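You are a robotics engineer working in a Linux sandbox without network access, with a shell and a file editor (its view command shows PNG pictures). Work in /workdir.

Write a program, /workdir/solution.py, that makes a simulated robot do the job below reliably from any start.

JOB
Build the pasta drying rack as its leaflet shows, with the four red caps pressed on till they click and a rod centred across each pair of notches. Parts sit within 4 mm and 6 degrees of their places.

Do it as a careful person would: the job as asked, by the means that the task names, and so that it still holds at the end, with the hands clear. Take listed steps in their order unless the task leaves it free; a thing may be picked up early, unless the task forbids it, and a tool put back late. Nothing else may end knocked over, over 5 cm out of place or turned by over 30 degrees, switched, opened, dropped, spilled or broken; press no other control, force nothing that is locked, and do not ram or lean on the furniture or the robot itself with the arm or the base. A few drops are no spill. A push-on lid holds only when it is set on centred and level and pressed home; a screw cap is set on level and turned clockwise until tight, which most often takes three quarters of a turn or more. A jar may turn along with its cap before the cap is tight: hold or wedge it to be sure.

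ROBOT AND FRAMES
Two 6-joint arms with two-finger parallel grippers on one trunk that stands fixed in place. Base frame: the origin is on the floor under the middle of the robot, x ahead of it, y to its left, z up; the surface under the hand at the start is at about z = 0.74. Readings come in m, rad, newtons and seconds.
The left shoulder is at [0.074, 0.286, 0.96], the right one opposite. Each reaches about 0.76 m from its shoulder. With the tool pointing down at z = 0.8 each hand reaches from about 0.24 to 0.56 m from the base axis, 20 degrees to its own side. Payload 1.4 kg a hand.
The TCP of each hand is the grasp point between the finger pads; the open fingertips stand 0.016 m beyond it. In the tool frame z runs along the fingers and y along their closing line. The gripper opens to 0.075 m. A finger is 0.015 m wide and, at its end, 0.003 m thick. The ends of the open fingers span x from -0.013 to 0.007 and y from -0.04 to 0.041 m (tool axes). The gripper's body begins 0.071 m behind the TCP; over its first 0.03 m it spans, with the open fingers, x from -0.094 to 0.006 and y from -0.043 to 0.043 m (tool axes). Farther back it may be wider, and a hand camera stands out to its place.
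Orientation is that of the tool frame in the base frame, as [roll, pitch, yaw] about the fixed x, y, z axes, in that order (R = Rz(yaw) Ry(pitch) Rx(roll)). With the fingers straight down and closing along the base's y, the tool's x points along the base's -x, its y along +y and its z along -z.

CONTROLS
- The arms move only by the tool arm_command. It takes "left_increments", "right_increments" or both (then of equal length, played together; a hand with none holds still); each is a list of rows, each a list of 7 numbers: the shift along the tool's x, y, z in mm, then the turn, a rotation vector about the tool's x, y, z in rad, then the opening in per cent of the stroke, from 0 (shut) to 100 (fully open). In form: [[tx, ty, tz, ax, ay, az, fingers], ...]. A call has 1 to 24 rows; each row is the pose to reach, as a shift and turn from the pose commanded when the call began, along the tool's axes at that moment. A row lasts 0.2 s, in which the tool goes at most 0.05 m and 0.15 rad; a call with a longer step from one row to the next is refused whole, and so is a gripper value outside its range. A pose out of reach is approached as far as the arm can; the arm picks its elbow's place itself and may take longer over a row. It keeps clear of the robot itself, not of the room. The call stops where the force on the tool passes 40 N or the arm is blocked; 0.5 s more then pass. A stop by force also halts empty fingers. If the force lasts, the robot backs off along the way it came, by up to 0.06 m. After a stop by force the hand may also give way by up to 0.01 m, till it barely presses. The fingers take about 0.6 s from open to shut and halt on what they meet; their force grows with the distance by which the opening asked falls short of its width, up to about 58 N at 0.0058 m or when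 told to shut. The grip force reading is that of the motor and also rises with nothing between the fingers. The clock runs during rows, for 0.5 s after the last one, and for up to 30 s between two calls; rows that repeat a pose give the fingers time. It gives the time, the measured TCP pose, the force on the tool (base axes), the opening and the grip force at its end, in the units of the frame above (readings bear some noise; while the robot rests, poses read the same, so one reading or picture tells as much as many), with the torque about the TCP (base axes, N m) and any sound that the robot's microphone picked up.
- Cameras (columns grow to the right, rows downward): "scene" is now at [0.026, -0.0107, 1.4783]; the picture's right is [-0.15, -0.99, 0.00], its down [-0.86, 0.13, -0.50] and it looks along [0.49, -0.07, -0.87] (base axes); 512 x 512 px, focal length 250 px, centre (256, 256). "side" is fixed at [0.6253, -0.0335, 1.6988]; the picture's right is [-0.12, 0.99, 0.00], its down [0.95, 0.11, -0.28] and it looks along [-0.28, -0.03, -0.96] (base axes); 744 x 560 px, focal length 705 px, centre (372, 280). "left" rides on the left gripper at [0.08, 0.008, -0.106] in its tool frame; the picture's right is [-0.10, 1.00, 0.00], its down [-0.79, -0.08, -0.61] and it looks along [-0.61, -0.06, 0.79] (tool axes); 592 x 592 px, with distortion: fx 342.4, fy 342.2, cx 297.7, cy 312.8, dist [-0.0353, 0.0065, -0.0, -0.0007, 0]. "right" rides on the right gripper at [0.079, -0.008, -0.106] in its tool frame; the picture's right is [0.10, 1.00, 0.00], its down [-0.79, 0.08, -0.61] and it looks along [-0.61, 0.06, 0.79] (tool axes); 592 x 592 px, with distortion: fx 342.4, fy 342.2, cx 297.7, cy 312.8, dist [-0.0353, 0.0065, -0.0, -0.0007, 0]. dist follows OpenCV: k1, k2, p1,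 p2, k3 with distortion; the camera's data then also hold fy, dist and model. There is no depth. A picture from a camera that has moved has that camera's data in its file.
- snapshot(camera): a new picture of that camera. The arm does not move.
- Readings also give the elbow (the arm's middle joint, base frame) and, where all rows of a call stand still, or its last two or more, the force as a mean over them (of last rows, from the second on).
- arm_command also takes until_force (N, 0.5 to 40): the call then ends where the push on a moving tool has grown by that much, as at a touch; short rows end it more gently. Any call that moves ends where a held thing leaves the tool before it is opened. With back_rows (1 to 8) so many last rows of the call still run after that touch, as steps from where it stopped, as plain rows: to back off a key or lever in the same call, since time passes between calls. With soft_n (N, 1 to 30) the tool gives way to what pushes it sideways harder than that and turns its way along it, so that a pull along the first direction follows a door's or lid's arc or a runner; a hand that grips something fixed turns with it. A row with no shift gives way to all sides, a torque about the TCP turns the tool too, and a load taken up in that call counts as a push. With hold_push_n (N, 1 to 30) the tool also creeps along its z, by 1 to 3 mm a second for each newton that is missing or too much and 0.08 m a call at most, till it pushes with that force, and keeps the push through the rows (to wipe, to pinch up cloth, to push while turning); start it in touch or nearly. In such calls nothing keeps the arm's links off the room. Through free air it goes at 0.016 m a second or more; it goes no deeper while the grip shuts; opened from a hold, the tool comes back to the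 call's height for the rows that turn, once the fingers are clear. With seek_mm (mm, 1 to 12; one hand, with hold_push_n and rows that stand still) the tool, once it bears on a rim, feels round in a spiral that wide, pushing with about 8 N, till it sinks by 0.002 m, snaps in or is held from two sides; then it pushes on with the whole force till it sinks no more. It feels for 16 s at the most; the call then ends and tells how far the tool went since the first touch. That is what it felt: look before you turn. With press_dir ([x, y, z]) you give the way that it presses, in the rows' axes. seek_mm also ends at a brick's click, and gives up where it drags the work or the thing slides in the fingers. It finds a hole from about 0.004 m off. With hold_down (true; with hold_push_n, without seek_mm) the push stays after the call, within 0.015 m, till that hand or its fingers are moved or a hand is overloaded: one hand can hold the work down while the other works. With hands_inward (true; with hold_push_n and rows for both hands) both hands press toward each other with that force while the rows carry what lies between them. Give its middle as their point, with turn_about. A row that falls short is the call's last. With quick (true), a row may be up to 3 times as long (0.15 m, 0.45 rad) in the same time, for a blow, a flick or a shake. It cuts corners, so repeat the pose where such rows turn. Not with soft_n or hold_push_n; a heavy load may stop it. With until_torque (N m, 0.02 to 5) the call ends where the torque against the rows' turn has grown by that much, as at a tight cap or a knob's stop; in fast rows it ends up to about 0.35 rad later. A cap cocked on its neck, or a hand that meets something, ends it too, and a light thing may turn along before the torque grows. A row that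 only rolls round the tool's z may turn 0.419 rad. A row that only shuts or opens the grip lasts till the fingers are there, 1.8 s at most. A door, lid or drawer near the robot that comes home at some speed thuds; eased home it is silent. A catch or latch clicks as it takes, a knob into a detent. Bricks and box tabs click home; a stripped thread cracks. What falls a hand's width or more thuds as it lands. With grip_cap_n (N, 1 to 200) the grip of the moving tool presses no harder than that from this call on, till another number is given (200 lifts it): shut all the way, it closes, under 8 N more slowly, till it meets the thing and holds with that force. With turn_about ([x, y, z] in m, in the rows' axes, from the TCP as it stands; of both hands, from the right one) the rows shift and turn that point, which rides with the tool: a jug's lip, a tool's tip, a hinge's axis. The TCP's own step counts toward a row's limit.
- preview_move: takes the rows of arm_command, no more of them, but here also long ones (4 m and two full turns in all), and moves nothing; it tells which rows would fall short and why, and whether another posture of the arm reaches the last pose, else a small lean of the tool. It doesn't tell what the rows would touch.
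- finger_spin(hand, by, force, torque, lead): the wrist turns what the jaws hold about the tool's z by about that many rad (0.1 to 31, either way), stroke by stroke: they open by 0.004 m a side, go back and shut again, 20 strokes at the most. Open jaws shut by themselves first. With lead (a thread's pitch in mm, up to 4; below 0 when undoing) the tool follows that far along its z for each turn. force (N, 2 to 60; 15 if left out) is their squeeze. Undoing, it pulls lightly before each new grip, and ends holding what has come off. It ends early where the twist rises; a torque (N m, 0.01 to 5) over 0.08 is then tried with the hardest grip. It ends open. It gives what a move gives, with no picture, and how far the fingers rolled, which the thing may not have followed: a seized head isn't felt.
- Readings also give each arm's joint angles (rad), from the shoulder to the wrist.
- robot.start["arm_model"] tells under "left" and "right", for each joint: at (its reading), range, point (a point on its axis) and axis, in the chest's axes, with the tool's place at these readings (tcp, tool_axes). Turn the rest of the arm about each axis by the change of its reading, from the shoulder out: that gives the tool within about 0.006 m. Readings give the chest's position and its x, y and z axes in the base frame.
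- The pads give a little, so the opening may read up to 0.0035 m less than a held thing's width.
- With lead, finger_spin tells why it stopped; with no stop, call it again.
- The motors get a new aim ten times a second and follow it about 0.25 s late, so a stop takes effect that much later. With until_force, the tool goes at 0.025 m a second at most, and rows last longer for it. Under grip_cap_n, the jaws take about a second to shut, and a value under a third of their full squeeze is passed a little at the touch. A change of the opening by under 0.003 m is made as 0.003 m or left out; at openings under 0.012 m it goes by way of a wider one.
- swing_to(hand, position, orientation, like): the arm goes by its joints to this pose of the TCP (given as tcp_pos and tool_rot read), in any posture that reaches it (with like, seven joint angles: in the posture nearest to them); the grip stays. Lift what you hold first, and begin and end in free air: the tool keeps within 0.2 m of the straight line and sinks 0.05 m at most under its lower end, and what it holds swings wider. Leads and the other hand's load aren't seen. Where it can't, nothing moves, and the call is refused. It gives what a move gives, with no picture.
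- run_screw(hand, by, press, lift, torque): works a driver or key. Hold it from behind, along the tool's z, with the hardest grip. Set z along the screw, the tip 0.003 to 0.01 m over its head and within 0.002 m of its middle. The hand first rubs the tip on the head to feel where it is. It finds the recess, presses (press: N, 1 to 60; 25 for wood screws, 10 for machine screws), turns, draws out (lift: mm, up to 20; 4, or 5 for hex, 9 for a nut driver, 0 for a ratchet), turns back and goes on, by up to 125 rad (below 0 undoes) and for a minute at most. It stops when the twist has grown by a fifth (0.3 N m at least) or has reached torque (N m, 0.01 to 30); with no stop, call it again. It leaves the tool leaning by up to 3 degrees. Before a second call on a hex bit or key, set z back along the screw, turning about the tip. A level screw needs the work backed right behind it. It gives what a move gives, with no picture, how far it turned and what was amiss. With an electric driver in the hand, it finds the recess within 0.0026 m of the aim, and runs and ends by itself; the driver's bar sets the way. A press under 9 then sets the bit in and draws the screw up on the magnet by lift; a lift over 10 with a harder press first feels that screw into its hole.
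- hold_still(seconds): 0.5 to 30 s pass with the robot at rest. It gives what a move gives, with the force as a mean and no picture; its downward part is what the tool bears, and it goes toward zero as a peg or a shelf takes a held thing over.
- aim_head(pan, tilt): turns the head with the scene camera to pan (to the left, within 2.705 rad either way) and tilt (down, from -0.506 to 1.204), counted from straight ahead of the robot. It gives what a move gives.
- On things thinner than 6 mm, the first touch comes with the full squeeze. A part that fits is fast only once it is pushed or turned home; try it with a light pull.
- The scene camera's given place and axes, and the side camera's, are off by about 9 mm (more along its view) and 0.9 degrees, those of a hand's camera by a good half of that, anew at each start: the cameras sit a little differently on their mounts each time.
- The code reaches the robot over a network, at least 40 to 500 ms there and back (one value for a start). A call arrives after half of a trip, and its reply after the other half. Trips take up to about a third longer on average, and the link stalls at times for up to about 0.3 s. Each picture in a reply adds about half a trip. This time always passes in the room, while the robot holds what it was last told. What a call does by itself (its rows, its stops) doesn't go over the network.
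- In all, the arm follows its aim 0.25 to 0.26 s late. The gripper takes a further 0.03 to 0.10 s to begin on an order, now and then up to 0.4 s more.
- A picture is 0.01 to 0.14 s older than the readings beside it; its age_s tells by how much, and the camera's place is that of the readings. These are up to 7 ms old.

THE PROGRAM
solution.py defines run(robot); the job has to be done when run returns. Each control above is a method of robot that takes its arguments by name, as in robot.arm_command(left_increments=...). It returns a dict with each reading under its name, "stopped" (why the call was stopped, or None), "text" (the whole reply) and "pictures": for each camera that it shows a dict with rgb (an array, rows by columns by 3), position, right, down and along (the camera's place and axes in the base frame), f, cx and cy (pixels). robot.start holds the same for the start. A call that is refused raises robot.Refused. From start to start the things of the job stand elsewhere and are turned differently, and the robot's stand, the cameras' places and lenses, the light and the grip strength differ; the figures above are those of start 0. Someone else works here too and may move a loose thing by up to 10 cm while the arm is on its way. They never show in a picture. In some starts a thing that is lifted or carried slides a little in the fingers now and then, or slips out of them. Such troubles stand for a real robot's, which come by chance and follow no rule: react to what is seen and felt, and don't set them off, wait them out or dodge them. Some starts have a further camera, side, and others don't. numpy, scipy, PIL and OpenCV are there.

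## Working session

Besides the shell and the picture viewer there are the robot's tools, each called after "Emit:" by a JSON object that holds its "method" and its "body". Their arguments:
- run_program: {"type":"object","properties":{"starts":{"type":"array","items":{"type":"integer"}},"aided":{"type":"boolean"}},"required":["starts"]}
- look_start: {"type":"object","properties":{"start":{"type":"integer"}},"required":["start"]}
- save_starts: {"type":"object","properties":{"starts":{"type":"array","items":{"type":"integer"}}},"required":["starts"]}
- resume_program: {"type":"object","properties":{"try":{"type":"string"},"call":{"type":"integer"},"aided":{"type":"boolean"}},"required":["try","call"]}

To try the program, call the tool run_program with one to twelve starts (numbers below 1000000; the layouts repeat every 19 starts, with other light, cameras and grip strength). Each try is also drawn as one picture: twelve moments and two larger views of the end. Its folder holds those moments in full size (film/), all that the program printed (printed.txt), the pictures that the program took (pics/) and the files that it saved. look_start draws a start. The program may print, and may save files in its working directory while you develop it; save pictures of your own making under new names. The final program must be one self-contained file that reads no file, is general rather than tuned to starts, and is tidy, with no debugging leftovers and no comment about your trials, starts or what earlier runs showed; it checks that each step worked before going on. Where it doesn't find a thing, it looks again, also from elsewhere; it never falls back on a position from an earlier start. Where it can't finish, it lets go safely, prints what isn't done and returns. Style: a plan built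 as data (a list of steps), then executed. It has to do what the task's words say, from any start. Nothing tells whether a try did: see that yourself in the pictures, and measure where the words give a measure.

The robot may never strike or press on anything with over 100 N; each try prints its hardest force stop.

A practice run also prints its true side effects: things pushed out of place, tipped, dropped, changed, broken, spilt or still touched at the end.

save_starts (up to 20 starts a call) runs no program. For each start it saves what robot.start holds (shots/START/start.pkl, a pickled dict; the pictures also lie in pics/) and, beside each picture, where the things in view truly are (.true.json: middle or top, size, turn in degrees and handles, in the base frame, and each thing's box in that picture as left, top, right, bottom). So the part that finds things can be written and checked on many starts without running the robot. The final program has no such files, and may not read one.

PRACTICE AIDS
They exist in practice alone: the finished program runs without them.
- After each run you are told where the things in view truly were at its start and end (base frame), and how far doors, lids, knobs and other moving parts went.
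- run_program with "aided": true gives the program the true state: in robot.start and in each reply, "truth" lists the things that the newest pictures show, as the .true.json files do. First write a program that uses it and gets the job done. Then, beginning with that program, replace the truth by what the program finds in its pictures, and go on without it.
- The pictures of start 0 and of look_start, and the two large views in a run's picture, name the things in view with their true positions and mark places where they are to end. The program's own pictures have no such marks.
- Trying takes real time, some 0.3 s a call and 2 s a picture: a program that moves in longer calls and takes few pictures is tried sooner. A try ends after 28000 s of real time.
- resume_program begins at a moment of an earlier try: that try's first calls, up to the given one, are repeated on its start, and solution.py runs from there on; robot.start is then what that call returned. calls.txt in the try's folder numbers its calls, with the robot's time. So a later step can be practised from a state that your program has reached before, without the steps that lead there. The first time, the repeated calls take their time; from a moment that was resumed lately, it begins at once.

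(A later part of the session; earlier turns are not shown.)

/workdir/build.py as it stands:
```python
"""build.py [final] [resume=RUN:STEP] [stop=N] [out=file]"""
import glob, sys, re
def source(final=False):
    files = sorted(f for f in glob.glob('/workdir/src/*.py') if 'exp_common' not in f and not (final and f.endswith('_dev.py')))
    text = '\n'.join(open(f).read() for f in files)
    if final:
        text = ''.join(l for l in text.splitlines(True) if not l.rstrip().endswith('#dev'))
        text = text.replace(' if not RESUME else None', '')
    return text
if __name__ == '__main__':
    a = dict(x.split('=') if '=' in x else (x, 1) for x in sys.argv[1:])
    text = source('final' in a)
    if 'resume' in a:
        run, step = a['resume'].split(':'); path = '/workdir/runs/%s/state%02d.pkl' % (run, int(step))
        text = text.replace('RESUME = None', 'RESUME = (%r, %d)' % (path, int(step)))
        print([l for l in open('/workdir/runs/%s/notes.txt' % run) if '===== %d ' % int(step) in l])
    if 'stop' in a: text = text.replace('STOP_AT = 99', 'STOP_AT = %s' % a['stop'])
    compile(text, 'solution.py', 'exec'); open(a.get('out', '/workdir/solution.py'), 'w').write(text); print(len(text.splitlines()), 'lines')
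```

```bash
cd /workdir && python3 build.py && wc -l src/*.py && cat src/a_geom.py src/b_shapes.py
```

```text
2102 lines
   158 src/a_geom.py
   167 src/b_shapes.py
   146 src/c_belief.py
   245 src/d_view.py
   285 src/e_world.py
    69 src/exp_common.py
   274 src/f_arm.py
    95 src/g_grasp.py
    96 src/h_search.py
   317 src/i_handle.py
    68 src/x_dev.py
   165 src/y_steps.py
    64 src/z_plan.py
    10 src/zz_dev.py
  2159 total
"""Builds the pasta drying rack: posts into the base, rails onto the posts, caps onto the pins, rods into the notches.

The hand cameras find the parts. One Kalman filter holds the parts' poses together with the errors of the arms'
readings, so every move is aimed by what was last seen, and every step is checked in a new picture.
"""
import itertools
from collections import namedtuple
from contextlib import suppress
from functools import cached_property, partial

import cv2
import numpy as np
from scipy import ndimage
from scipy.sparse.csgraph import dijkstra
from scipy.spatial import ConvexHull

# ---------------------------------------------------------------- poses

UP = np.array([0.0, 0.0, 1.0])


def unit(v):
    return v / np.maximum(np.linalg.norm(v, axis=-1, keepdims=True), 1e-12)


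def skew(v):
    return np.array([[0, -v[2], v[1]], [v[2], 0, -v[0]], [-v[1], v[0], 0]])


def shift(x=0.0, y=0.0, z=0.0):
    pose = np.eye(4)
    pose[:3, 3] = x, y, z
    return pose


def turn(axis, angle):
    """Rotation about the x (0), y (1) or z (2) axis."""
    pose, i, j = np.eye(4), (axis + 1) % 3, (axis + 2) % 3
    pose[i, i] = pose[j, j] = np.cos(angle)
    pose[j, i] = np.sin(angle)
    pose[i, j] = -pose[j, i]
    return pose


def twist(v):
    """The pose with shift v[:3] and rotation vector v[3:]."""
    pose = shift(*v[:3])
    pose[:3, :3] = cv2.Rodrigues(np.array(v[3:], float))[0]
    return pose


def untwist(pose):
    r = pose[:3, :3]
    axis = np.array([r[2, 1] - r[1, 2], r[0, 2] - r[2, 0], r[1, 0] - r[0, 1]]) / 2
    return np.r_[pose[:3, 3], unit(axis) * np.arctan2(np.linalg.norm(axis), (np.trace(r) - 1) / 2)]


def inverse(pose):
    out = np.eye(4)
    out[:3, :3] = pose[:3, :3].T
    out[:3, 3] = -pose[:3, 3] @ pose[:3, :3]
    return out


def carry(pose, points):
    return np.asarray(points) @ pose[:3, :3].T + pose[:3, 3]


def adjoint(pose):
    """Takes a small motion given in a frame's own axes to the same motion about the world's origin."""
    out = np.zeros((6, 6))
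    out[:3, :3] = out[3:, 3:] = pose[:3, :3]
    out[:3, 3:] = skew(pose[:3, 3]) @ pose[:3, :3]
    return out


def from_reading(position, angles):
    return shift(*position) @ turn(2, angles[2]) @ turn(1, angles[1]) @ turn(0, angles[0])


def to_angles(pose):
    return [np.arctan2(pose[2, 1], pose[2, 2]), -np.arcsin(pose[2, 0]), np.arctan2(pose[1, 0], pose[0, 0])]


def heading(v):
    return np.arctan2(v[1], v[0])


def hand_pose(position, yaw, tilt):
    """The tool at a position, facing yaw, its fingers tilted forward from straight down."""
    return shift(*position) @ turn(2, yaw) @ turn(1, np.pi - tilt)


# ---------------------------------------------------------------- arm kinematics

SIDE = {'left': -1, 'right': 1}
JOINT_RANGE = np.array([[-2.58, 3.0], [-1.535, 2.059], [0.035, 3.054], [-1.535, 1.535], [0.035, 3.106],
                        [-2.059, 2.059]])
SHOULDER_OFFSET, UPPER_ARM, FOREARM, FOREARM_OFFSET, WRIST_DROP = 0.02, 0.264, 0.245, 0.06, 0.074
WRIST_TO_TCP = np.array([0.044, 0.0, 0.1663])


def arm_root(hand):
    return shift(0.06, -0.3 * SIDE[hand], 0.96)


def links(hand, q):
    """The frames after each of the six joints, then the tool's."""
    side = SIDE[hand]
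    steps = [turn(2, side * q[0]),
             shift(x=SHOULDER_OFFSET) @ turn(1, q[1]),
             shift(z=UPPER_ARM) @ turn(1, q[2] - np.pi / 2),
             shift(FOREARM, 0, FOREARM_OFFSET) @ turn(1, q[3] - np.pi / 2),
             shift(z=-WRIST_DROP) @ turn(0, side * (np.pi / 2 - q[4])),
             turn(2, -side * q[5]),
             turn(1, np.pi) @ shift(*WRIST_TO_TCP)]
    return list(itertools.accumulate(steps, np.matmul, initial=arm_root(hand)))[1:]


def joint_motions(hand, frames):
    """One column a joint: the motion about the world's origin that a turn of it gives."""
    side = SIDE[hand]
    axes = np.array([sign * frame[:3, k] for frame, k, sign in
                     zip(frames, (2, 1, 1, 1, 0, 2), (side, 1, 1, 1, -side, -side))])
    return np.vstack([np.cross([frame[:3, 3] for frame in frames[:6]], axes).T, axes.T])


def point_motions(hand, q, point):
    """How a point that rides with the tool moves with each joint."""
    motions = joint_motions(hand, links(hand, q))
    return motions[:3] - skew(point) @ motions[3:]


def joints_for(hand, pose):
    """The joint angles for a tool pose, elbow up, or None beyond reach."""
    side = SIDE[hand]
    wrist = carry(pose, -WRIST_TO_TCP) - arm_root(hand)[:3, 3]
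    azimuth = heading(wrist)
    m = turn(2, -azimuth) @ pose @ turn(1, np.pi)
    pitch, lean, roll = np.arctan2(m[0, 2], m[2, 2]), -np.arcsin(np.clip(m[1, 2], -1, 1)), np.arctan2(m[1, 0], m[1, 1])
    out = np.hypot(*wrist[:2]) - SHOULDER_OFFSET + WRIST_DROP * np.sin(pitch)
    up = wrist[2] + WRIST_DROP * np.cos(pitch)
    lower = np.hypot(FOREARM, FOREARM_OFFSET)
    cosine = (out ** 2 + up ** 2 - UPPER_ARM ** 2 - lower ** 2) / (2 * UPPER_ARM * lower)
    if abs(cosine) >= 1:
        return None
    bend = np.arccos(cosine)
    q1 = np.arctan2(out, up) - np.arctan2(lower * np.sin(bend), UPPER_ARM + lower * cosine)
    q2 = bend + np.arctan2(FOREARM_OFFSET, FOREARM)
    return np.array([side * azimuth, q1, q2, pitch - q1 - q2 + np.pi, np.pi / 2 - side * lean, -side * roll])


def joint_room(q):
    """How far the joints are from their limits and the elbow from being stretched out."""
    if q is None:
        return -1.0
    return min((q - JOINT_RANGE[:, 0]).min(), (JOINT_RANGE[:, 1] - q).min(), (q[2] - 0.5) / 2)


# ---------------------------------------------------------------- shapes

TAN, RED, BROWN, BRIGHT, NEAR_TAN, NEAR_RED, OTHER = range(7)


class Solid:
    """A convex piece: corners for its outline, face planes for rays and gaps, and points on its skin."""

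    def __init__(self, corners, every=1, spacing=0.007):
        self.corners = np.array(corners, float)
        hull = ConvexHull(self.corners[::every])
        self.planes = np.unique(hull.equations.round(6), axis=0)
        skin = []
        for a, b, c in hull.points[hull.simplices]:
            n = int(max(np.linalg.norm(b - a), np.linalg.norm(c - a), np.linalg.norm(c - b)) / spacing) + 1
            u, v = np.nonzero(np.add.outer(np.arange(n + 1), np.arange(n + 1)) <= n)
            skin.append(a + np.outer(u / n, b - a) + np.outer(v / n, c - a))
        skin = np.vstack(skin)
        skin = skin[np.argsort(-np.linalg.norm(skin - skin.mean(0), axis=1))]
        self.skin = skin[np.unique(np.floor(skin / spacing), axis=0, return_index=True)[1]]


class Shape:
    """A thing of one colour, made of convex pieces, with round holes (x, y, z, radius) in its top."""

    def __init__(self, colour, solids, holes=()):
        self.colour, self.solids, self.holes = colour, solids, holes
        self.planes = np.vstack([solid.planes for solid in solids])
        self.starts = np.cumsum([0] + [len(solid.planes) for solid in solids[:-1]])
        self.skin = np.vstack([solid.skin for solid in solids])
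        self.corners = np.vstack([solid.corners for solid in solids])


def box(xs, ys, zs, spacing=0.007):
    return Solid(list(itertools.product(xs, ys, zs)), spacing=spacing)


def circle(radius, z=0.0, n=48):
    angles = np.arange(n) * 2 * np.pi / n
    return np.c_[radius * np.cos(angles), radius * np.sin(angles), np.full(n, z)]


def lathe(*profile, centre=(0, 0, 0), spacing=0.007):
    """A turned piece with (radius, z) along its profile."""
    return Solid(np.vstack([circle(radius, z) for radius, z in profile]) + centre, 4, spacing)


def tube(radius, low, high):
    return lathe(*[(radius, z) for z in np.linspace(low, high, 5)])


# The base's origin is the middle of its top, a post's its lower shoulder, a rail's and a cap's the middle of the
# underside, a rod's its middle. Posts, caps and rods have their axis along z, rails and the base their length along y.
TABLE_Z = 0.74
BASE_HEIGHT, HOLE_X, HOLE_Y = 0.028, 0.052, 0.110
TENON, POST_BODY, PIN = 0.021, 0.150, 0.034
POST_RADIUS, PIN_RADIUS = 0.009, 0.004
RAIL_HEIGHT, NOTCH_FLOOR, NOTCH_PITCH, NOTCH_WIDTH, CHAMFER = 0.022, 0.011, 0.033, 0.0134, 0.0015
NOTCHES = NOTCH_PITCH * (np.arange(6) - 2.5)
CAP_RADIUS, CAP_HEIGHT = 0.0109, 0.0205
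ROD_RADIUS, ROD_LENGTH = 0.006, 0.19
CORNERS = [(x * HOLE_X, y * HOLE_Y) for x, y in ((1, 1), (1, -1), (-1, 1), (-1, -1))]


def tooth(low, high):
    """The stretch of a rail between two notches, or between a notch and the rail's end."""
    tops = [y if abs(y) > HOLE_Y else y + inward * CHAMFER for y, inward in ((low, 1), (high, -1))]
    section = [(y, z) for y in (low, high) for z in (0.0, RAIL_HEIGHT - CHAMFER)] + [(y, RAIL_HEIGHT) for y in tops]
    return Solid([(x, y, z) for x in (-0.01, 0.01) for y, z in section])


def rail_solids():
    walls = np.r_[-0.122, np.add.outer(NOTCHES, [-NOTCH_WIDTH / 2, NOTCH_WIDTH / 2]).ravel(), 0.122]
    return [box((-0.01, 0.01), (-0.122, 0.122), (0, NOTCH_FLOOR))] + [tooth(*ends) for ends in walls.reshape(-1, 2)]


BASE = Shape(BROWN, [box((-0.07, 0.07), (-0.128, 0.128), (-BASE_HEIGHT, 0), 0.03)],
             [(x, y, 0.0, 0.006) for x, y in CORNERS])
POST = Shape(TAN, [tube(POST_RADIUS, 0, POST_BODY),
                   lathe((0.0045, -TENON), (0.0059, -TENON + 0.002), (0.0059, 0)),
                   lathe((PIN_RADIUS, POST_BODY), (PIN_RADIUS, POST_BODY + PIN - 0.003), (0.002, POST_BODY + PIN))])
RAIL = Shape(BROWN, rail_solids(), [(0.0, y, RAIL_HEIGHT, 0.0044) for y in (-HOLE_Y, HOLE_Y)])
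CAP = Shape(RED, [lathe((CAP_RADIUS, 0), (CAP_RADIUS, 0.016), (0.0096, 0.0192), (0.006, 0.0202), (0.002, CAP_HEIGHT))])
ROD = Shape(TAN, [tube(ROD_RADIUS, -ROD_LENGTH / 2, ROD_LENGTH / 2)])

# A finger in the tool's axes, its inner face at y = 0: (z, x of its far edge, thickness) from the tip back.
FINGER_SECTIONS = [(0.016, -0.005, 0.003), (-0.0105, -0.026, 0.0075), (-0.03, -0.05, 0.0155), (-0.042, -0.094, 0.021),
                   (-0.068, -0.094, 0.026)]
FINGER_TIPS = np.array([[0.0065, -0.039, 0.016], [0.0065, 0.039, 0.016]])
STROKE = 0.075


def finger(side):
    pieces = zip(FINGER_SECTIONS, FINGER_SECTIONS[1:])
    return Shape(OTHER, [Solid([(x, side * y, z) for z, far, thick in ends for x in (far, 0.007) for y in (0, thick)],
                               spacing=0.005 if ends[0][0] > 0 else 0.01) for ends in pieces])


FINGERS = {side: finger(side) for side in (-1, 1)}
PALM = Shape(OTHER, [box((-0.1, 0.007), (-0.043, 0.043), (-0.095, -0.062), 0.012),
                     lathe((0.031, -0.2), (0.031, -0.095), centre=(-0.044, 0, 0), spacing=0.02)])
CAMERA = Shape(OTHER, [Solid(carry(shift(0.086, 0, -0.121) @ turn(1, -0.68), box(*[(-0.013, 0.013)] * 3).corners)),
                       box((-0.02, 0.07), (-0.012, 0.012), (-0.125, -0.106), 0.012)])
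WRIST = Shape(OTHER, [box((-0.035, 0.09), (-0.035, 0.035), (-0.108, 0.035), 0.025)])
LOWER_ARM = Shape(OTHER, [box((-0.03, FOREARM), (-0.035, 0.035), (0.0, 0.095), 0.03)])
UPPER_LINK = Shape(OTHER, [box((-0.04, 0.04), (-0.04, 0.04), (0, UPPER_ARM), 1.0)])
SIGHT_LINE = np.linspace([0.07, 0, -0.09], [0.04, 0, -0.04], 8)
TABLE = Shape(OTHER, [box((0, 1.2), (-1, 1), (0.6, TABLE_Z), 1.0)])
TRUNK = Shape(OTHER, [box((-0.08, 0.167), (-0.46, 0.46), (0.792, 0.862), 1.0)])
NECK = Shape(OTHER, [lathe((0.05, 0.86), (0.05, 1.5), spacing=1.0)])
PEDESTAL = Shape(OTHER, [lathe((0.06, -0.1), (0.06, 0.04), spacing=1.0)])
# The room that the leaflet takes where it leans behind the base, and the two bars of the rods' cradle.
LEAFLET = Shape(OTHER, [Solid([(x, y, z) for y in (-0.2, 0.3) for x, z in ((0.19, 0), (0.36, 0.3), (0.36, 0))], 1, 1.0)])
CRADLE = Shape(OTHER, [box((x - 0.006, x + 0.006), (-0.08, 0.08), (0, 0.017), 1.0) for x in (-0.06, 0.06)])


def arm_pieces(hand, q, opening, tool=None):
    """The shapes of a hand and its lower arm, each with its pose."""
    frames = links(hand, q)
    tool = frames[-1] if tool is None else tool
    return [(FINGERS[side], tool @ shift(y=side * opening / 2)) for side in FINGERS] + [
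        (PALM, tool), (CAMERA, tool @ shift(y=-0.007 * SIDE[hand])), (WRIST, frames[3]), (LOWER_ARM, frames[2])]


class Scene:
    """Shapes at their poses, to cast rays at and to measure gaps to."""

    def __init__(self, pieces):
        self.pieces = pieces
        self.colours = np.array([shape.colour for shape, _ in pieces] + [OTHER])

    @cached_property
    def boxes(self):
        corners = [carry(pose, shape.corners) for shape, pose in self.pieces]
        return np.array([points.min(0) for points in corners]), np.array([points.max(0) for points in corners])

    @cached_property
    def slender(self):
        """The skins of the wooden and red pieces, which would fit between the points of a coarser skin."""
        return np.vstack([carry(pose, shape.skin) for shape, pose in self.pieces if shape.colour != OTHER] + [UP * 9])

    def hit(self, rays):
        """For each ray from the origin the number of the piece that it meets first (-1 for none), and how far off."""
        first, distance = np.full(len(rays), -1), np.full(len(rays), np.inf)
        for number, (shape, pose) in enumerate(self.pieces):
            planes = (shape.planes @ inverse(pose)).astype(np.float32)
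            slope = planes[:, :3] @ rays.T.astype(np.float32) + 1e-12
            reach = -planes[:, 3:] / slope
            enter = np.maximum.reduceat(np.where(slope < 0, reach, -np.inf), shape.starts)
            leave = np.minimum.reduceat(np.where(slope > 0, reach, np.inf), shape.starts)
            enter = np.where((enter < leave) & (enter > 0), enter, np.inf).min(0)
            first, distance = np.where(enter < distance, number, first), np.minimum(enter, distance)
        return first, distance

    def gap(self, points, enough=0.03):
        """The least distance of the points from the pieces, if it is less than enough."""
        (lows, highs), points, reach = self.boxes, points.T.copy(), max(enough, 0.0)
        for k in np.nonzero((lows < points.max(1) + reach).all(1) & (highs > points.min(1) - reach).all(1))[0]:
            near = points[:, ((points > lows[k, :, None] - reach) & (points < highs[k, :, None] + reach)).all(0)]
            if near.size:
                shape, pose = self.pieces[k]
                planes = shape.planes @ inverse(pose)
                enough = min(enough, np.maximum.reduceat(planes[:, :3] @ near + planes[:, 3:], shape.starts).min())
                reach = max(enough, 0.0)
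        return enough
```

```bash
cd /workdir && cat src/c_belief.py src/d_view.py
```

```text
# ---------------------------------------------------------------- the estimate

def covariance(sigma):
    """From standard deviations, or from a matrix whose columns are the independent errors."""
    return np.diag(np.square(sigma)) if np.ndim(sigma) == 1 else sigma @ sigma.T


class Belief:
    """A Kalman filter over blocks of unknowns."""

    def __init__(self):
        self.mean, self.cov = np.zeros(0), np.zeros((0, 0))

    def save(self):
        return self.mean.copy(), self.cov.copy()

    def restore(self, saved):
        self.mean, self.cov = (array.copy() for array in saved)

    def block(self, sigma):
        """Adds unknowns of mean zero and gives their indices."""
        index = len(self.mean) + np.arange(len(sigma))
        self.mean, self.cov = np.pad(self.mean, (0, len(sigma))), np.pad(self.cov, (0, len(sigma)))
        self.cov[index, index] = np.square(sigma)
        return index

    def remake(self, index, source, sigma):
        """Lets a block's error be a linear function of the present errors (rows of source), plus new noise."""
        cross = source @ self.cov
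        self.cov[index, :], self.cov[:, index] = cross, cross.T
        self.cov[np.ix_(index, index)] = cross @ source.T + covariance(sigma)

    def fade(self, index, keep, sigma):
        """Keeps a share of what is known of a block, and adds new noise."""
        self.mean[index] *= keep
        self.remake(index, np.eye(len(self.mean))[index] * np.reshape(keep, (-1, 1)), sigma)

    def observe(self, misfit, rounds=3):
        """Takes in measurements: misfit() gives their errors in standard deviations, and the errors' derivatives."""
        prior = self.mean.copy()
        for _ in range(rounds):
            error, slope = misfit()
            cross = self.cov @ slope.T
            gain = np.linalg.solve(slope @ cross + np.eye(len(error)), cross.T).T
            self.mean = prior + gain @ (slope @ (self.mean - prior) - error)
        self.cov -= gain @ cross.T
        self.cov = (self.cov + self.cov.T) / 2

    def tie(self, first, point, second, target, sigma):
        """States that a point of one frame lies at a point of another, within sigma along the other's axes."""
        def misfit():
            (a, slope_a), (b, slope_b) = first.linearised(), second.linearised()
            at = carry(a, point)
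            slope = b[:3, :3].T @ np.c_[np.eye(3), -skew(at)] @ (slope_a - slope_b)
            return (carry(inverse(b), at) - target) / sigma, slope / np.reshape(sigma, (3, 1))
        self.observe(misfit, 2)


class Frame:
    """A pose, known more or less well, relative to a parent frame or to the world."""

    def __init__(self, belief, parent, local, sigma):
        self.belief, self.index = belief, belief.block(np.zeros(6))
        self.put(parent, local, sigma)

    def put(self, parent, local, sigma):
        """Starts afresh from this guess."""
        self.parent, self.anchor = parent, local
        self.belief.fade(self.index, 0.0, sigma)

    def loosen(self, sigma, by=0.0):
        self.belief.fade(self.index, 1.0, sigma)
        self.belief.mean[self.index] += by

    def hand_over(self, parent, sigma):
        """Stays where it is, but goes with another parent from now on."""
        pose, slope = self.linearised()
        above, slope_above = parent.linearised() if parent else (np.eye(4), 0.0)
        self.parent, self.anchor = parent, inverse(above) @ pose
        self.belief.mean[self.index] = 0
        self.belief.remake(self.index, adjoint(inverse(pose)) @ (slope - slope_above), sigma)

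    @property
    def local(self):
        return self.anchor @ twist(self.belief.mean[self.index])

    @property
    def pose(self):
        return self.parent.pose @ self.local if self.parent else self.local

    def linearised(self):
        """The pose, and how it moves about the world's origin with each unknown."""
        above, slope = self.parent.linearised() if self.parent else (np.eye(4), np.zeros((6, len(self.belief.mean))))
        pose = above @ self.local
        slope[:, self.index] += adjoint(pose)
        return pose, slope


JOINT_PLAY = np.array([0.0025, 0.0015, 0.0015, 0.0015, 0.0015, 0.0015])
MID_POSTURE = np.array([0.5, 0.4, 1.4, 1.0, 1.57, 0.3])


class Stance:
    """Where a tool truly is at given joint readings. The joints have offsets, scale errors and play."""

    def __init__(self, belief, hand, q, errors=None):
        self.belief, self.hand, self.q = belief, hand, q
        self.errors = errors or (Frame(belief, None, arm_root(hand), [0.004, 0.004, 0.004, 0.015, 0.025, 0.002]),
                                 belief.block(np.full(6, 0.04)), belief.block(np.full(6, 0.015)))
        self.play = belief.block(JOINT_PLAY)

    def move_to(self, q):
        keep = np.exp(-np.abs(q - self.q) / 0.02 - np.abs(q - self.q).max() / 0.3)
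        self.belief.fade(self.play, keep, JOINT_PLAY * np.sqrt(1 - keep ** 2))
        self.q = q

    def true_joints(self, q):
        _, offset, scale = self.errors
        mean = self.belief.mean
        return q + mean[offset] + mean[scale] * (q - MID_POSTURE) + mean[self.play]

    def pose_at(self, q):
        return self.errors[0].pose @ inverse(arm_root(self.hand)) @ links(self.hand, self.true_joints(q))[-1]

    def readings_for(self, pose):
        """The joint readings at which the tool truly has this pose, or None beyond reach."""
        true = joints_for(self.hand, arm_root(self.hand) @ inverse(self.errors[0].pose) @ pose)
        if true is None:
            return None
        return MID_POSTURE + (true - self.true_joints(MID_POSTURE)) / (1 + self.belief.mean[self.errors[2]])

    @property
    def pose(self):
        return self.pose_at(self.q)

    def linearised(self):
        root, offset, scale = self.errors
        pose, slope = root.linearised()
        lean = pose @ inverse(arm_root(self.hand))
        frames = links(self.hand, self.true_joints(self.q))
        motions = adjoint(lean) @ joint_motions(self.hand, frames)
        slope[:, offset] = slope[:, self.play] = motions
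        slope[:, scale] = motions * (self.q - MID_POSTURE)
        return lean @ frames[-1], slope


# ---------------------------------------------------------------- pictures

Outline = namedtuple('Outline', 'points normals channels')
Fit = namedtuple('Fit', 'step information matched share outline')
# Up to this distance from the camera, a part may lie in the hand's shade or glare and show no colour.
NEAR = 0.16


def ramp(value, low, high):
    return np.clip((value - low) / (high - low), 0, 1)


def sample(image, pixels, how=cv2.INTER_LINEAR):
    """The image at a two-dimensional array of pixel positions."""
    return cv2.remap(np.float32(image), np.float32(pixels), None, how, borderMode=cv2.BORDER_REPLICATE)


def chroma(rgb):
    logs = np.log(cv2.GaussianBlur(rgb.astype(np.float32), (0, 0), 0.9) + 2)
    return logs[..., 0] - logs[..., 1], logs[..., 1] - logs[..., 2], logs.mean(-1)


def colour_cast(rgb):
    """The chroma of the commonest near-grey in a picture of the table."""
    u, v, light = chroma(rgb)
    lit = light > np.percentile(light, 55)
    counts, us, vs = np.histogram2d(u[lit], v[lit], 50, [(-0.25, 0.25)] * 2)
    i, j = np.unravel_index(ndimage.gaussian_filter(counts, 1.5).argmax(), counts.shape)
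    return us[i:i + 2].mean(), vs[j:j + 2].mean()


def camera_pose(picture):
    u, _, v = np.linalg.svd(np.array([picture['right'], picture['down'], picture['along']]).T)
    pose = shift(*picture['position'])
    pose[:3, :3] = u @ v
    return pose


class View:
    """A hand camera's picture, with maps of the parts' colours, and the stance that it was taken from."""

    def __init__(self, picture, cast, stance, mount, opening):
        self.picture, self.stance, self.mount, self.opening = picture, stance, mount, opening
        self.rgb = picture['rgb']
        self.size = np.array(self.rgb.shape[1::-1])
        self.focal = np.array([picture['f'], picture.get('fy', picture['f'])])
        self.centre = np.array([picture['cx'], picture['cy']]) - 0.5
        self.dist = picture.get('dist', np.zeros(5))
        u, v, light = chroma(self.rgb)
        u, v = u - cast[0], v - cast[1]
        tan, red = ramp(v - 1.45 * u, -0.16, -0.09), ramp(u - 1.5 * v, 0.15, 0.35)
        wood = ramp(u + v, 0.15, 0.4) * ramp(u, 0.06, 0.14) * (1 - red)
        dark = ramp(np.percentile(light[::4, ::4], 80) - light, 0.4, 0.7)
        self.maps = np.array([wood * tan, red, wood * (1 - tan), light / 0.7, *np.maximum([wood * tan, red], dark)],
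                             np.float16)

    @property
    def pose(self):
        return self.stance.pose @ self.mount.local

    def linearised(self):
        tool, slope = self.stance.linearised()
        pose = tool @ self.mount.local
        slope[:, self.mount.index] += adjoint(pose)
        return pose, slope

    def distort(self, flat):
        x, y = flat[..., 0], flat[..., 1]
        k1, k2, p1, p2, k3 = self.dist
        r = np.minimum(x * x + y * y, 3.0)
        gain = 1 + r * (k1 + r * (k2 + r * k3))
        return np.stack([x * gain + 2 * p1 * x * y + p2 * (r + 2 * x * x),
                         y * gain + p1 * (r + 2 * y * y) + 2 * p2 * x * y], -1)

    def pixels(self, points):
        """Where points, given in the camera's axes, fall in the picture."""
        return self.distort(points[..., :2] / np.maximum(points[..., 2:], 1e-3)) * self.focal + self.centre

    def rays(self, pixels):
        """The directions of pixels, in the camera's axes."""
        flat = seen = (pixels - self.centre) / self.focal
        for _ in range(5):
            flat = flat + seen - self.distort(flat)
        return unit(np.c_[flat, np.ones(len(flat))])

    def inside(self, pixels, border=4):
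        return ((pixels >= border) & (pixels < self.size - border - 1)).all(-1)

    def pixel_motions(self, relative, points):
        """The pixels of a thing's points, and how they move with a small motion of the thing in its own axes."""
        pixels = self.pixels(carry(relative, points))
        moved = [self.pixels(carry(relative @ twist(step), points)) for step in np.eye(6) * 1e-5]
        return pixels, (np.stack(moved, -1) - pixels[..., None]) / 1e-5

    def fingertips(self):
        """The pixels of the two open fingers' tips, in a picture whose background is light throughout."""
        light, tips = np.float32(self.maps[BRIGHT]), []
        tool = inverse(self.mount.local)
        for tip in FINGER_TIPS:
            x, y = self.pixels(carry(tool, tip)).astype(int)
            patch = np.exp(0.7 * light[y - 45:y + 70, x - 70:x + 70])
            dark = patch < (np.percentile(patch, 3) + np.percentile(patch, 50)) / 2
            labels = ndimage.label(dark)[0]
            rows, columns = np.nonzero(labels == np.bincount(labels[dark]).argmax())
            tips.append([x - 70 + columns[rows < rows.min() + 3].mean(), y - 45 + rows.min() - 1.0])
        return np.array(tips)

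    def holes(self):
        """The middles of the dark ellipses in brown wood, lit or shaded."""
        red, found, ring = cv2.GaussianBlur(np.float32(self.rgb[..., 0]), (0, 0), 0.7), [], circle(1, n=24)[:, :2]
        for size, darkness in ((31, 0.55), (11, 0.55), (31, 0.35)):
            around = cv2.morphologyEx(red, cv2.MORPH_CLOSE, cv2.getStructuringElement(cv2.MORPH_ELLIPSE, (size, size)))
            labels = ndimage.label(red < darkness * around)[0]
            for number, window in enumerate(ndimage.find_objects(labels), 1):
                rows, columns = np.nonzero(ndimage.binary_fill_holes(labels[window] == number))
                spots = np.c_[columns + window[1].start, rows + window[0].start]
                if not 8 < len(spots) < 900 or any(np.linalg.norm(spots.mean(0) - hole) < 4 for hole in found):
                    continue
                spread, axes = np.linalg.eigh(np.cov(spots.T) + np.eye(2) / 12)
                radii, middle = 2 * np.sqrt(spread), spots.mean(0)
                wood = middle + ring * (1.15 * radii + 2) @ axes.T
                if (len(spots) > 0.85 * np.pi * radii.prod() and radii[1] < 3.5 * radii[0] and self.inside(wood).all()
                        and np.mean(sample(self.maps[BROWN], wood[None]) > 0.3) > 0.85):
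                    normals = unit(ring / radii @ axes.T)
                    rim = middle + ring * radii @ axes.T
                    rim += normals * self.edges(rim, normals)[0][:, None]
                    found.append(cv2.fitEllipse(rim.astype(np.float32))[0])
        return np.array(found).reshape(-1, 2)

    def edges(self, pixels, normals):
        """Along each normal, the offset of the nearest clear change of colour, and its steepness."""
        steps, across = np.arange(-4, 4.1, 0.5), normals[:, ::-1] * [1, -1]
        line = pixels[:, None] + normals[:, None] * steps[:, None]
        lines = np.vstack([line + k * across[:, None] for k in (-1, 0, 1)])
        profile = sample(self.rgb, lines, cv2.INTER_CUBIC).reshape(3, *line.shape[:2], 3).mean(0)
        steep, steps = np.linalg.norm(profile[:, 2:] - profile[:, :-2], axis=2), steps[2:-2]
        before, here, after = steep[:, :-2], steep[:, 1:-1], steep[:, 2:]
        peaks = here * ((here >= before) & (here > after))
        best = np.arange(len(pixels)), (peaks * np.exp(-steps ** 2 / 8)).argmax(1)
        curve = np.maximum(2 * here[best] - before[best] - after[best], 1e-6)
        return steps[best[1]] + np.clip(0.25 * (after[best] - before[best]) / curve, -0.25, 0.25), peaks[best]

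    def contrasts(self, pixels, outline, reach):
        """How much more of the expected colour lies just inside an outline than just outside it, and how well the
        light bears that out: brown wood may be black in the shade, and tan wood tints what is dark beside it."""
        inner, outer = (np.moveaxis(np.clip(np.rint(pixels + way * outline.normals).astype(int), 0, self.size - 1), -1, 0)
                        for way in (-reach, reach))
        own, other, light, beside = (np.float32(self.maps[channel, y, x])
                                     for channel in (outline.channels, BRIGHT) for x, y in (inner, outer))
        way = np.select([outline.channels == BROWN, outline.channels == TAN], [-1, own * (light > beside)])
        return np.clip(own - other, -1, 1), way * np.clip(light - beside, -1, 1)

    def outline(self, shape, relative, others):
        """Points on the edges of a shape that should show clearly among other pieces, all in the camera's axes."""
        loops = [(circle(r, z) + [x, y, 0], BRIGHT) for x, y, z, r in shape.holes]
        loops += [(solid.corners, shape.colour) for solid in shape.solids]
        points, normals, channels = [np.zeros((0, 3))], [np.zeros((0, 2))], []
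        for corners, channel in loops:
            corners = corners[carry(relative, corners)[:, 2] > 0.02]
            if len(corners) < 3:
                continue
            seen = carry(relative, corners)
            flat = seen[:, :2] / seen[:, 2:]
            ring = cv2.convexHull(flat.astype(np.float32), returnPoints=False).ravel()
            ring = np.r_[ring, ring[0]]
            lengths = np.linalg.norm(np.diff(flat[ring], axis=0), axis=1) * self.focal[0]
            marks = np.r_[0, np.cumsum(np.minimum(np.minimum(lengths / 2, 4 + lengths / 10), 60))]
            at = np.arange(0.5, marks[-1] - 0.01)
            here, ahead = (np.stack([np.interp(at + d, marks, c) for c in corners[ring].T], 1) for d in (0, 0.01))
            along = self.pixels(carry(relative, ahead)) - self.pixels(carry(relative, here))
            points.append(here)
            normals.append(unit(along[:, ::-1] * [1, -1]) * (-1 if channel == BRIGHT else 1))
            channels += [channel] * len(at)
        points, normals, channels = np.vstack(points), np.vstack(normals), np.array(channels, int)
        pixels, distance = self.pixels(carry(relative, points)), np.linalg.norm(carry(relative, points), axis=1)
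        keep = self.inside(pixels)
        points, normals, channels, pixels, distance = (a[keep] for a in (points, normals, channels, pixels, distance))
        if not keep.any():
            return Outline(points, normals, channels)
        scene = Scene([(shape, relative)] + others)
        within, _ = scene.hit(self.rays(pixels - 2 * normals))
        beyond, depth = scene.hit(self.rays(pixels + 3 * normals))
        free = (scene.colours[beyond] != shape.colour) & (depth > distance - 0.012)
        keep = (within == 0) & np.where(channels == BRIGHT, beyond == 0, free)
        near = (channels < BROWN) & (distance < NEAR) & (depth > distance + 0.02) & (scene.colours[beyond] == OTHER)
        channels[near] += NEAR_TAN
        return Outline(points[keep], normals[keep], channels[keep])

    def fit(self, shape, relative, spread, others):
        """Fits a shape to the picture. Its pose may differ from relative by spread @ step, for a step of about unit
        size. Gives None where too little of it is in sight."""
        outline = self.outline(shape, relative, others)
        if len(outline.points) < 12:
            return None
        fit = self.refine(shape, relative, spread, others, rough_step([(self, relative, outline)], spread))
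        if not fit or fit.share < 0.92:
            stay = self.refine(shape, relative, spread, others, np.zeros(6))
            fit = stay if not fit or stay and stay.share > fit.share else fit
        return fit

    def refine(self, shape, relative, spread, others, step):
        """Draws a shape's outline onto the edges next to it. Blur may swell the outline and the holes a little."""
        for _ in range(2):
            outline = self.outline(shape, relative @ twist(spread @ step), others)
            if len(outline.points) < 12:
                return None
            pixels, motions = self.pixel_motions(relative @ twist(spread @ step), outline.points)
            offsets, steepness = self.edges(pixels, outline.normals)
            colour, light = self.contrasts(pixels + outline.normals * offsets[:, None], outline, 2)
            clear = (steepness > 2.5) & ((colour > 0.2) | (light > 0.5))
            near = np.linalg.norm(carry(relative, outline.points), axis=1) < NEAR
            clear |= (steepness > 8) & near & (shape.colour != BROWN)
            slope = np.einsum('ni,nij->nj', outline.normals, motions) @ spread
            swell = 0.3 * np.c_[outline.channels == BRIGHT, outline.channels != BRIGHT]
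            offsets, slope = offsets + slope @ step, np.c_[slope, swell]
            unknown, noise = np.r_[step, 0, 0], 0.2 * np.sqrt(max(1, clear.sum() / 15))
            for width in (3.0, 2.0, 1.5, 1.2, 1.2):
                weight = clear * np.maximum(1 - ((offsets - slope @ unknown) / width) ** 2, 0) ** 2 / noise ** 2
                normal = slope.T * weight @ slope + np.eye(8)
                unknown = np.linalg.solve(normal, slope.T * weight @ offsets)
            step = unknown[:6]
        matched = clear & (np.abs(offsets - slope @ unknown) < 0.8)
        return Fit(step, np.linalg.inv(np.linalg.inv(normal)[:6, :6]), matched.sum(), matched.mean(), outline)


def rough_step(sights, spread):
    """The step at which a shape's outline best parts its colour from the surroundings, by a narrowing search. Each
    sight is a view with the shape's pose and outline in it."""
    probes, doubts = [], []
    for view, relative, outline in sights:
        outline = Outline(*(field[::len(field) * len(sights) // 160 + 1] for field in outline))
        pixels, motions = view.pixel_motions(relative, outline.points)
        probes.append((view, outline, pixels, motions @ spread))
        doubts += list(np.linalg.norm(np.einsum('ni,nij->nj', outline.normals, motions @ spread), axis=1))
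    best, width, doubt, random = np.zeros((1, 6)), 1.6, np.percentile(doubts, 90), np.random.default_rng(0)
    while width * doubt > 0.7:
        steps = np.vstack([best, best[random.integers(len(best), size=900)] + width * random.normal(size=(900, 6))])
        score, reach = 0.0, np.clip(0.4 * width * doubt, 1.5, 5)
        for view, outline, pixels, motions in probes:
            moved = pixels + np.einsum('nij,hj->hni', motions, steps, optimize=True)
            colour, light = view.contrasts(moved, outline, reach)
            score += np.where(outline.channels == BROWN, colour + 0.6 * light, np.maximum(colour, light)).sum(1)
        best, width = steps[np.argsort(0.004 * (steps ** 2).sum(1) - score / len(doubts))[:12]], width * 0.55
    return best[0]
```

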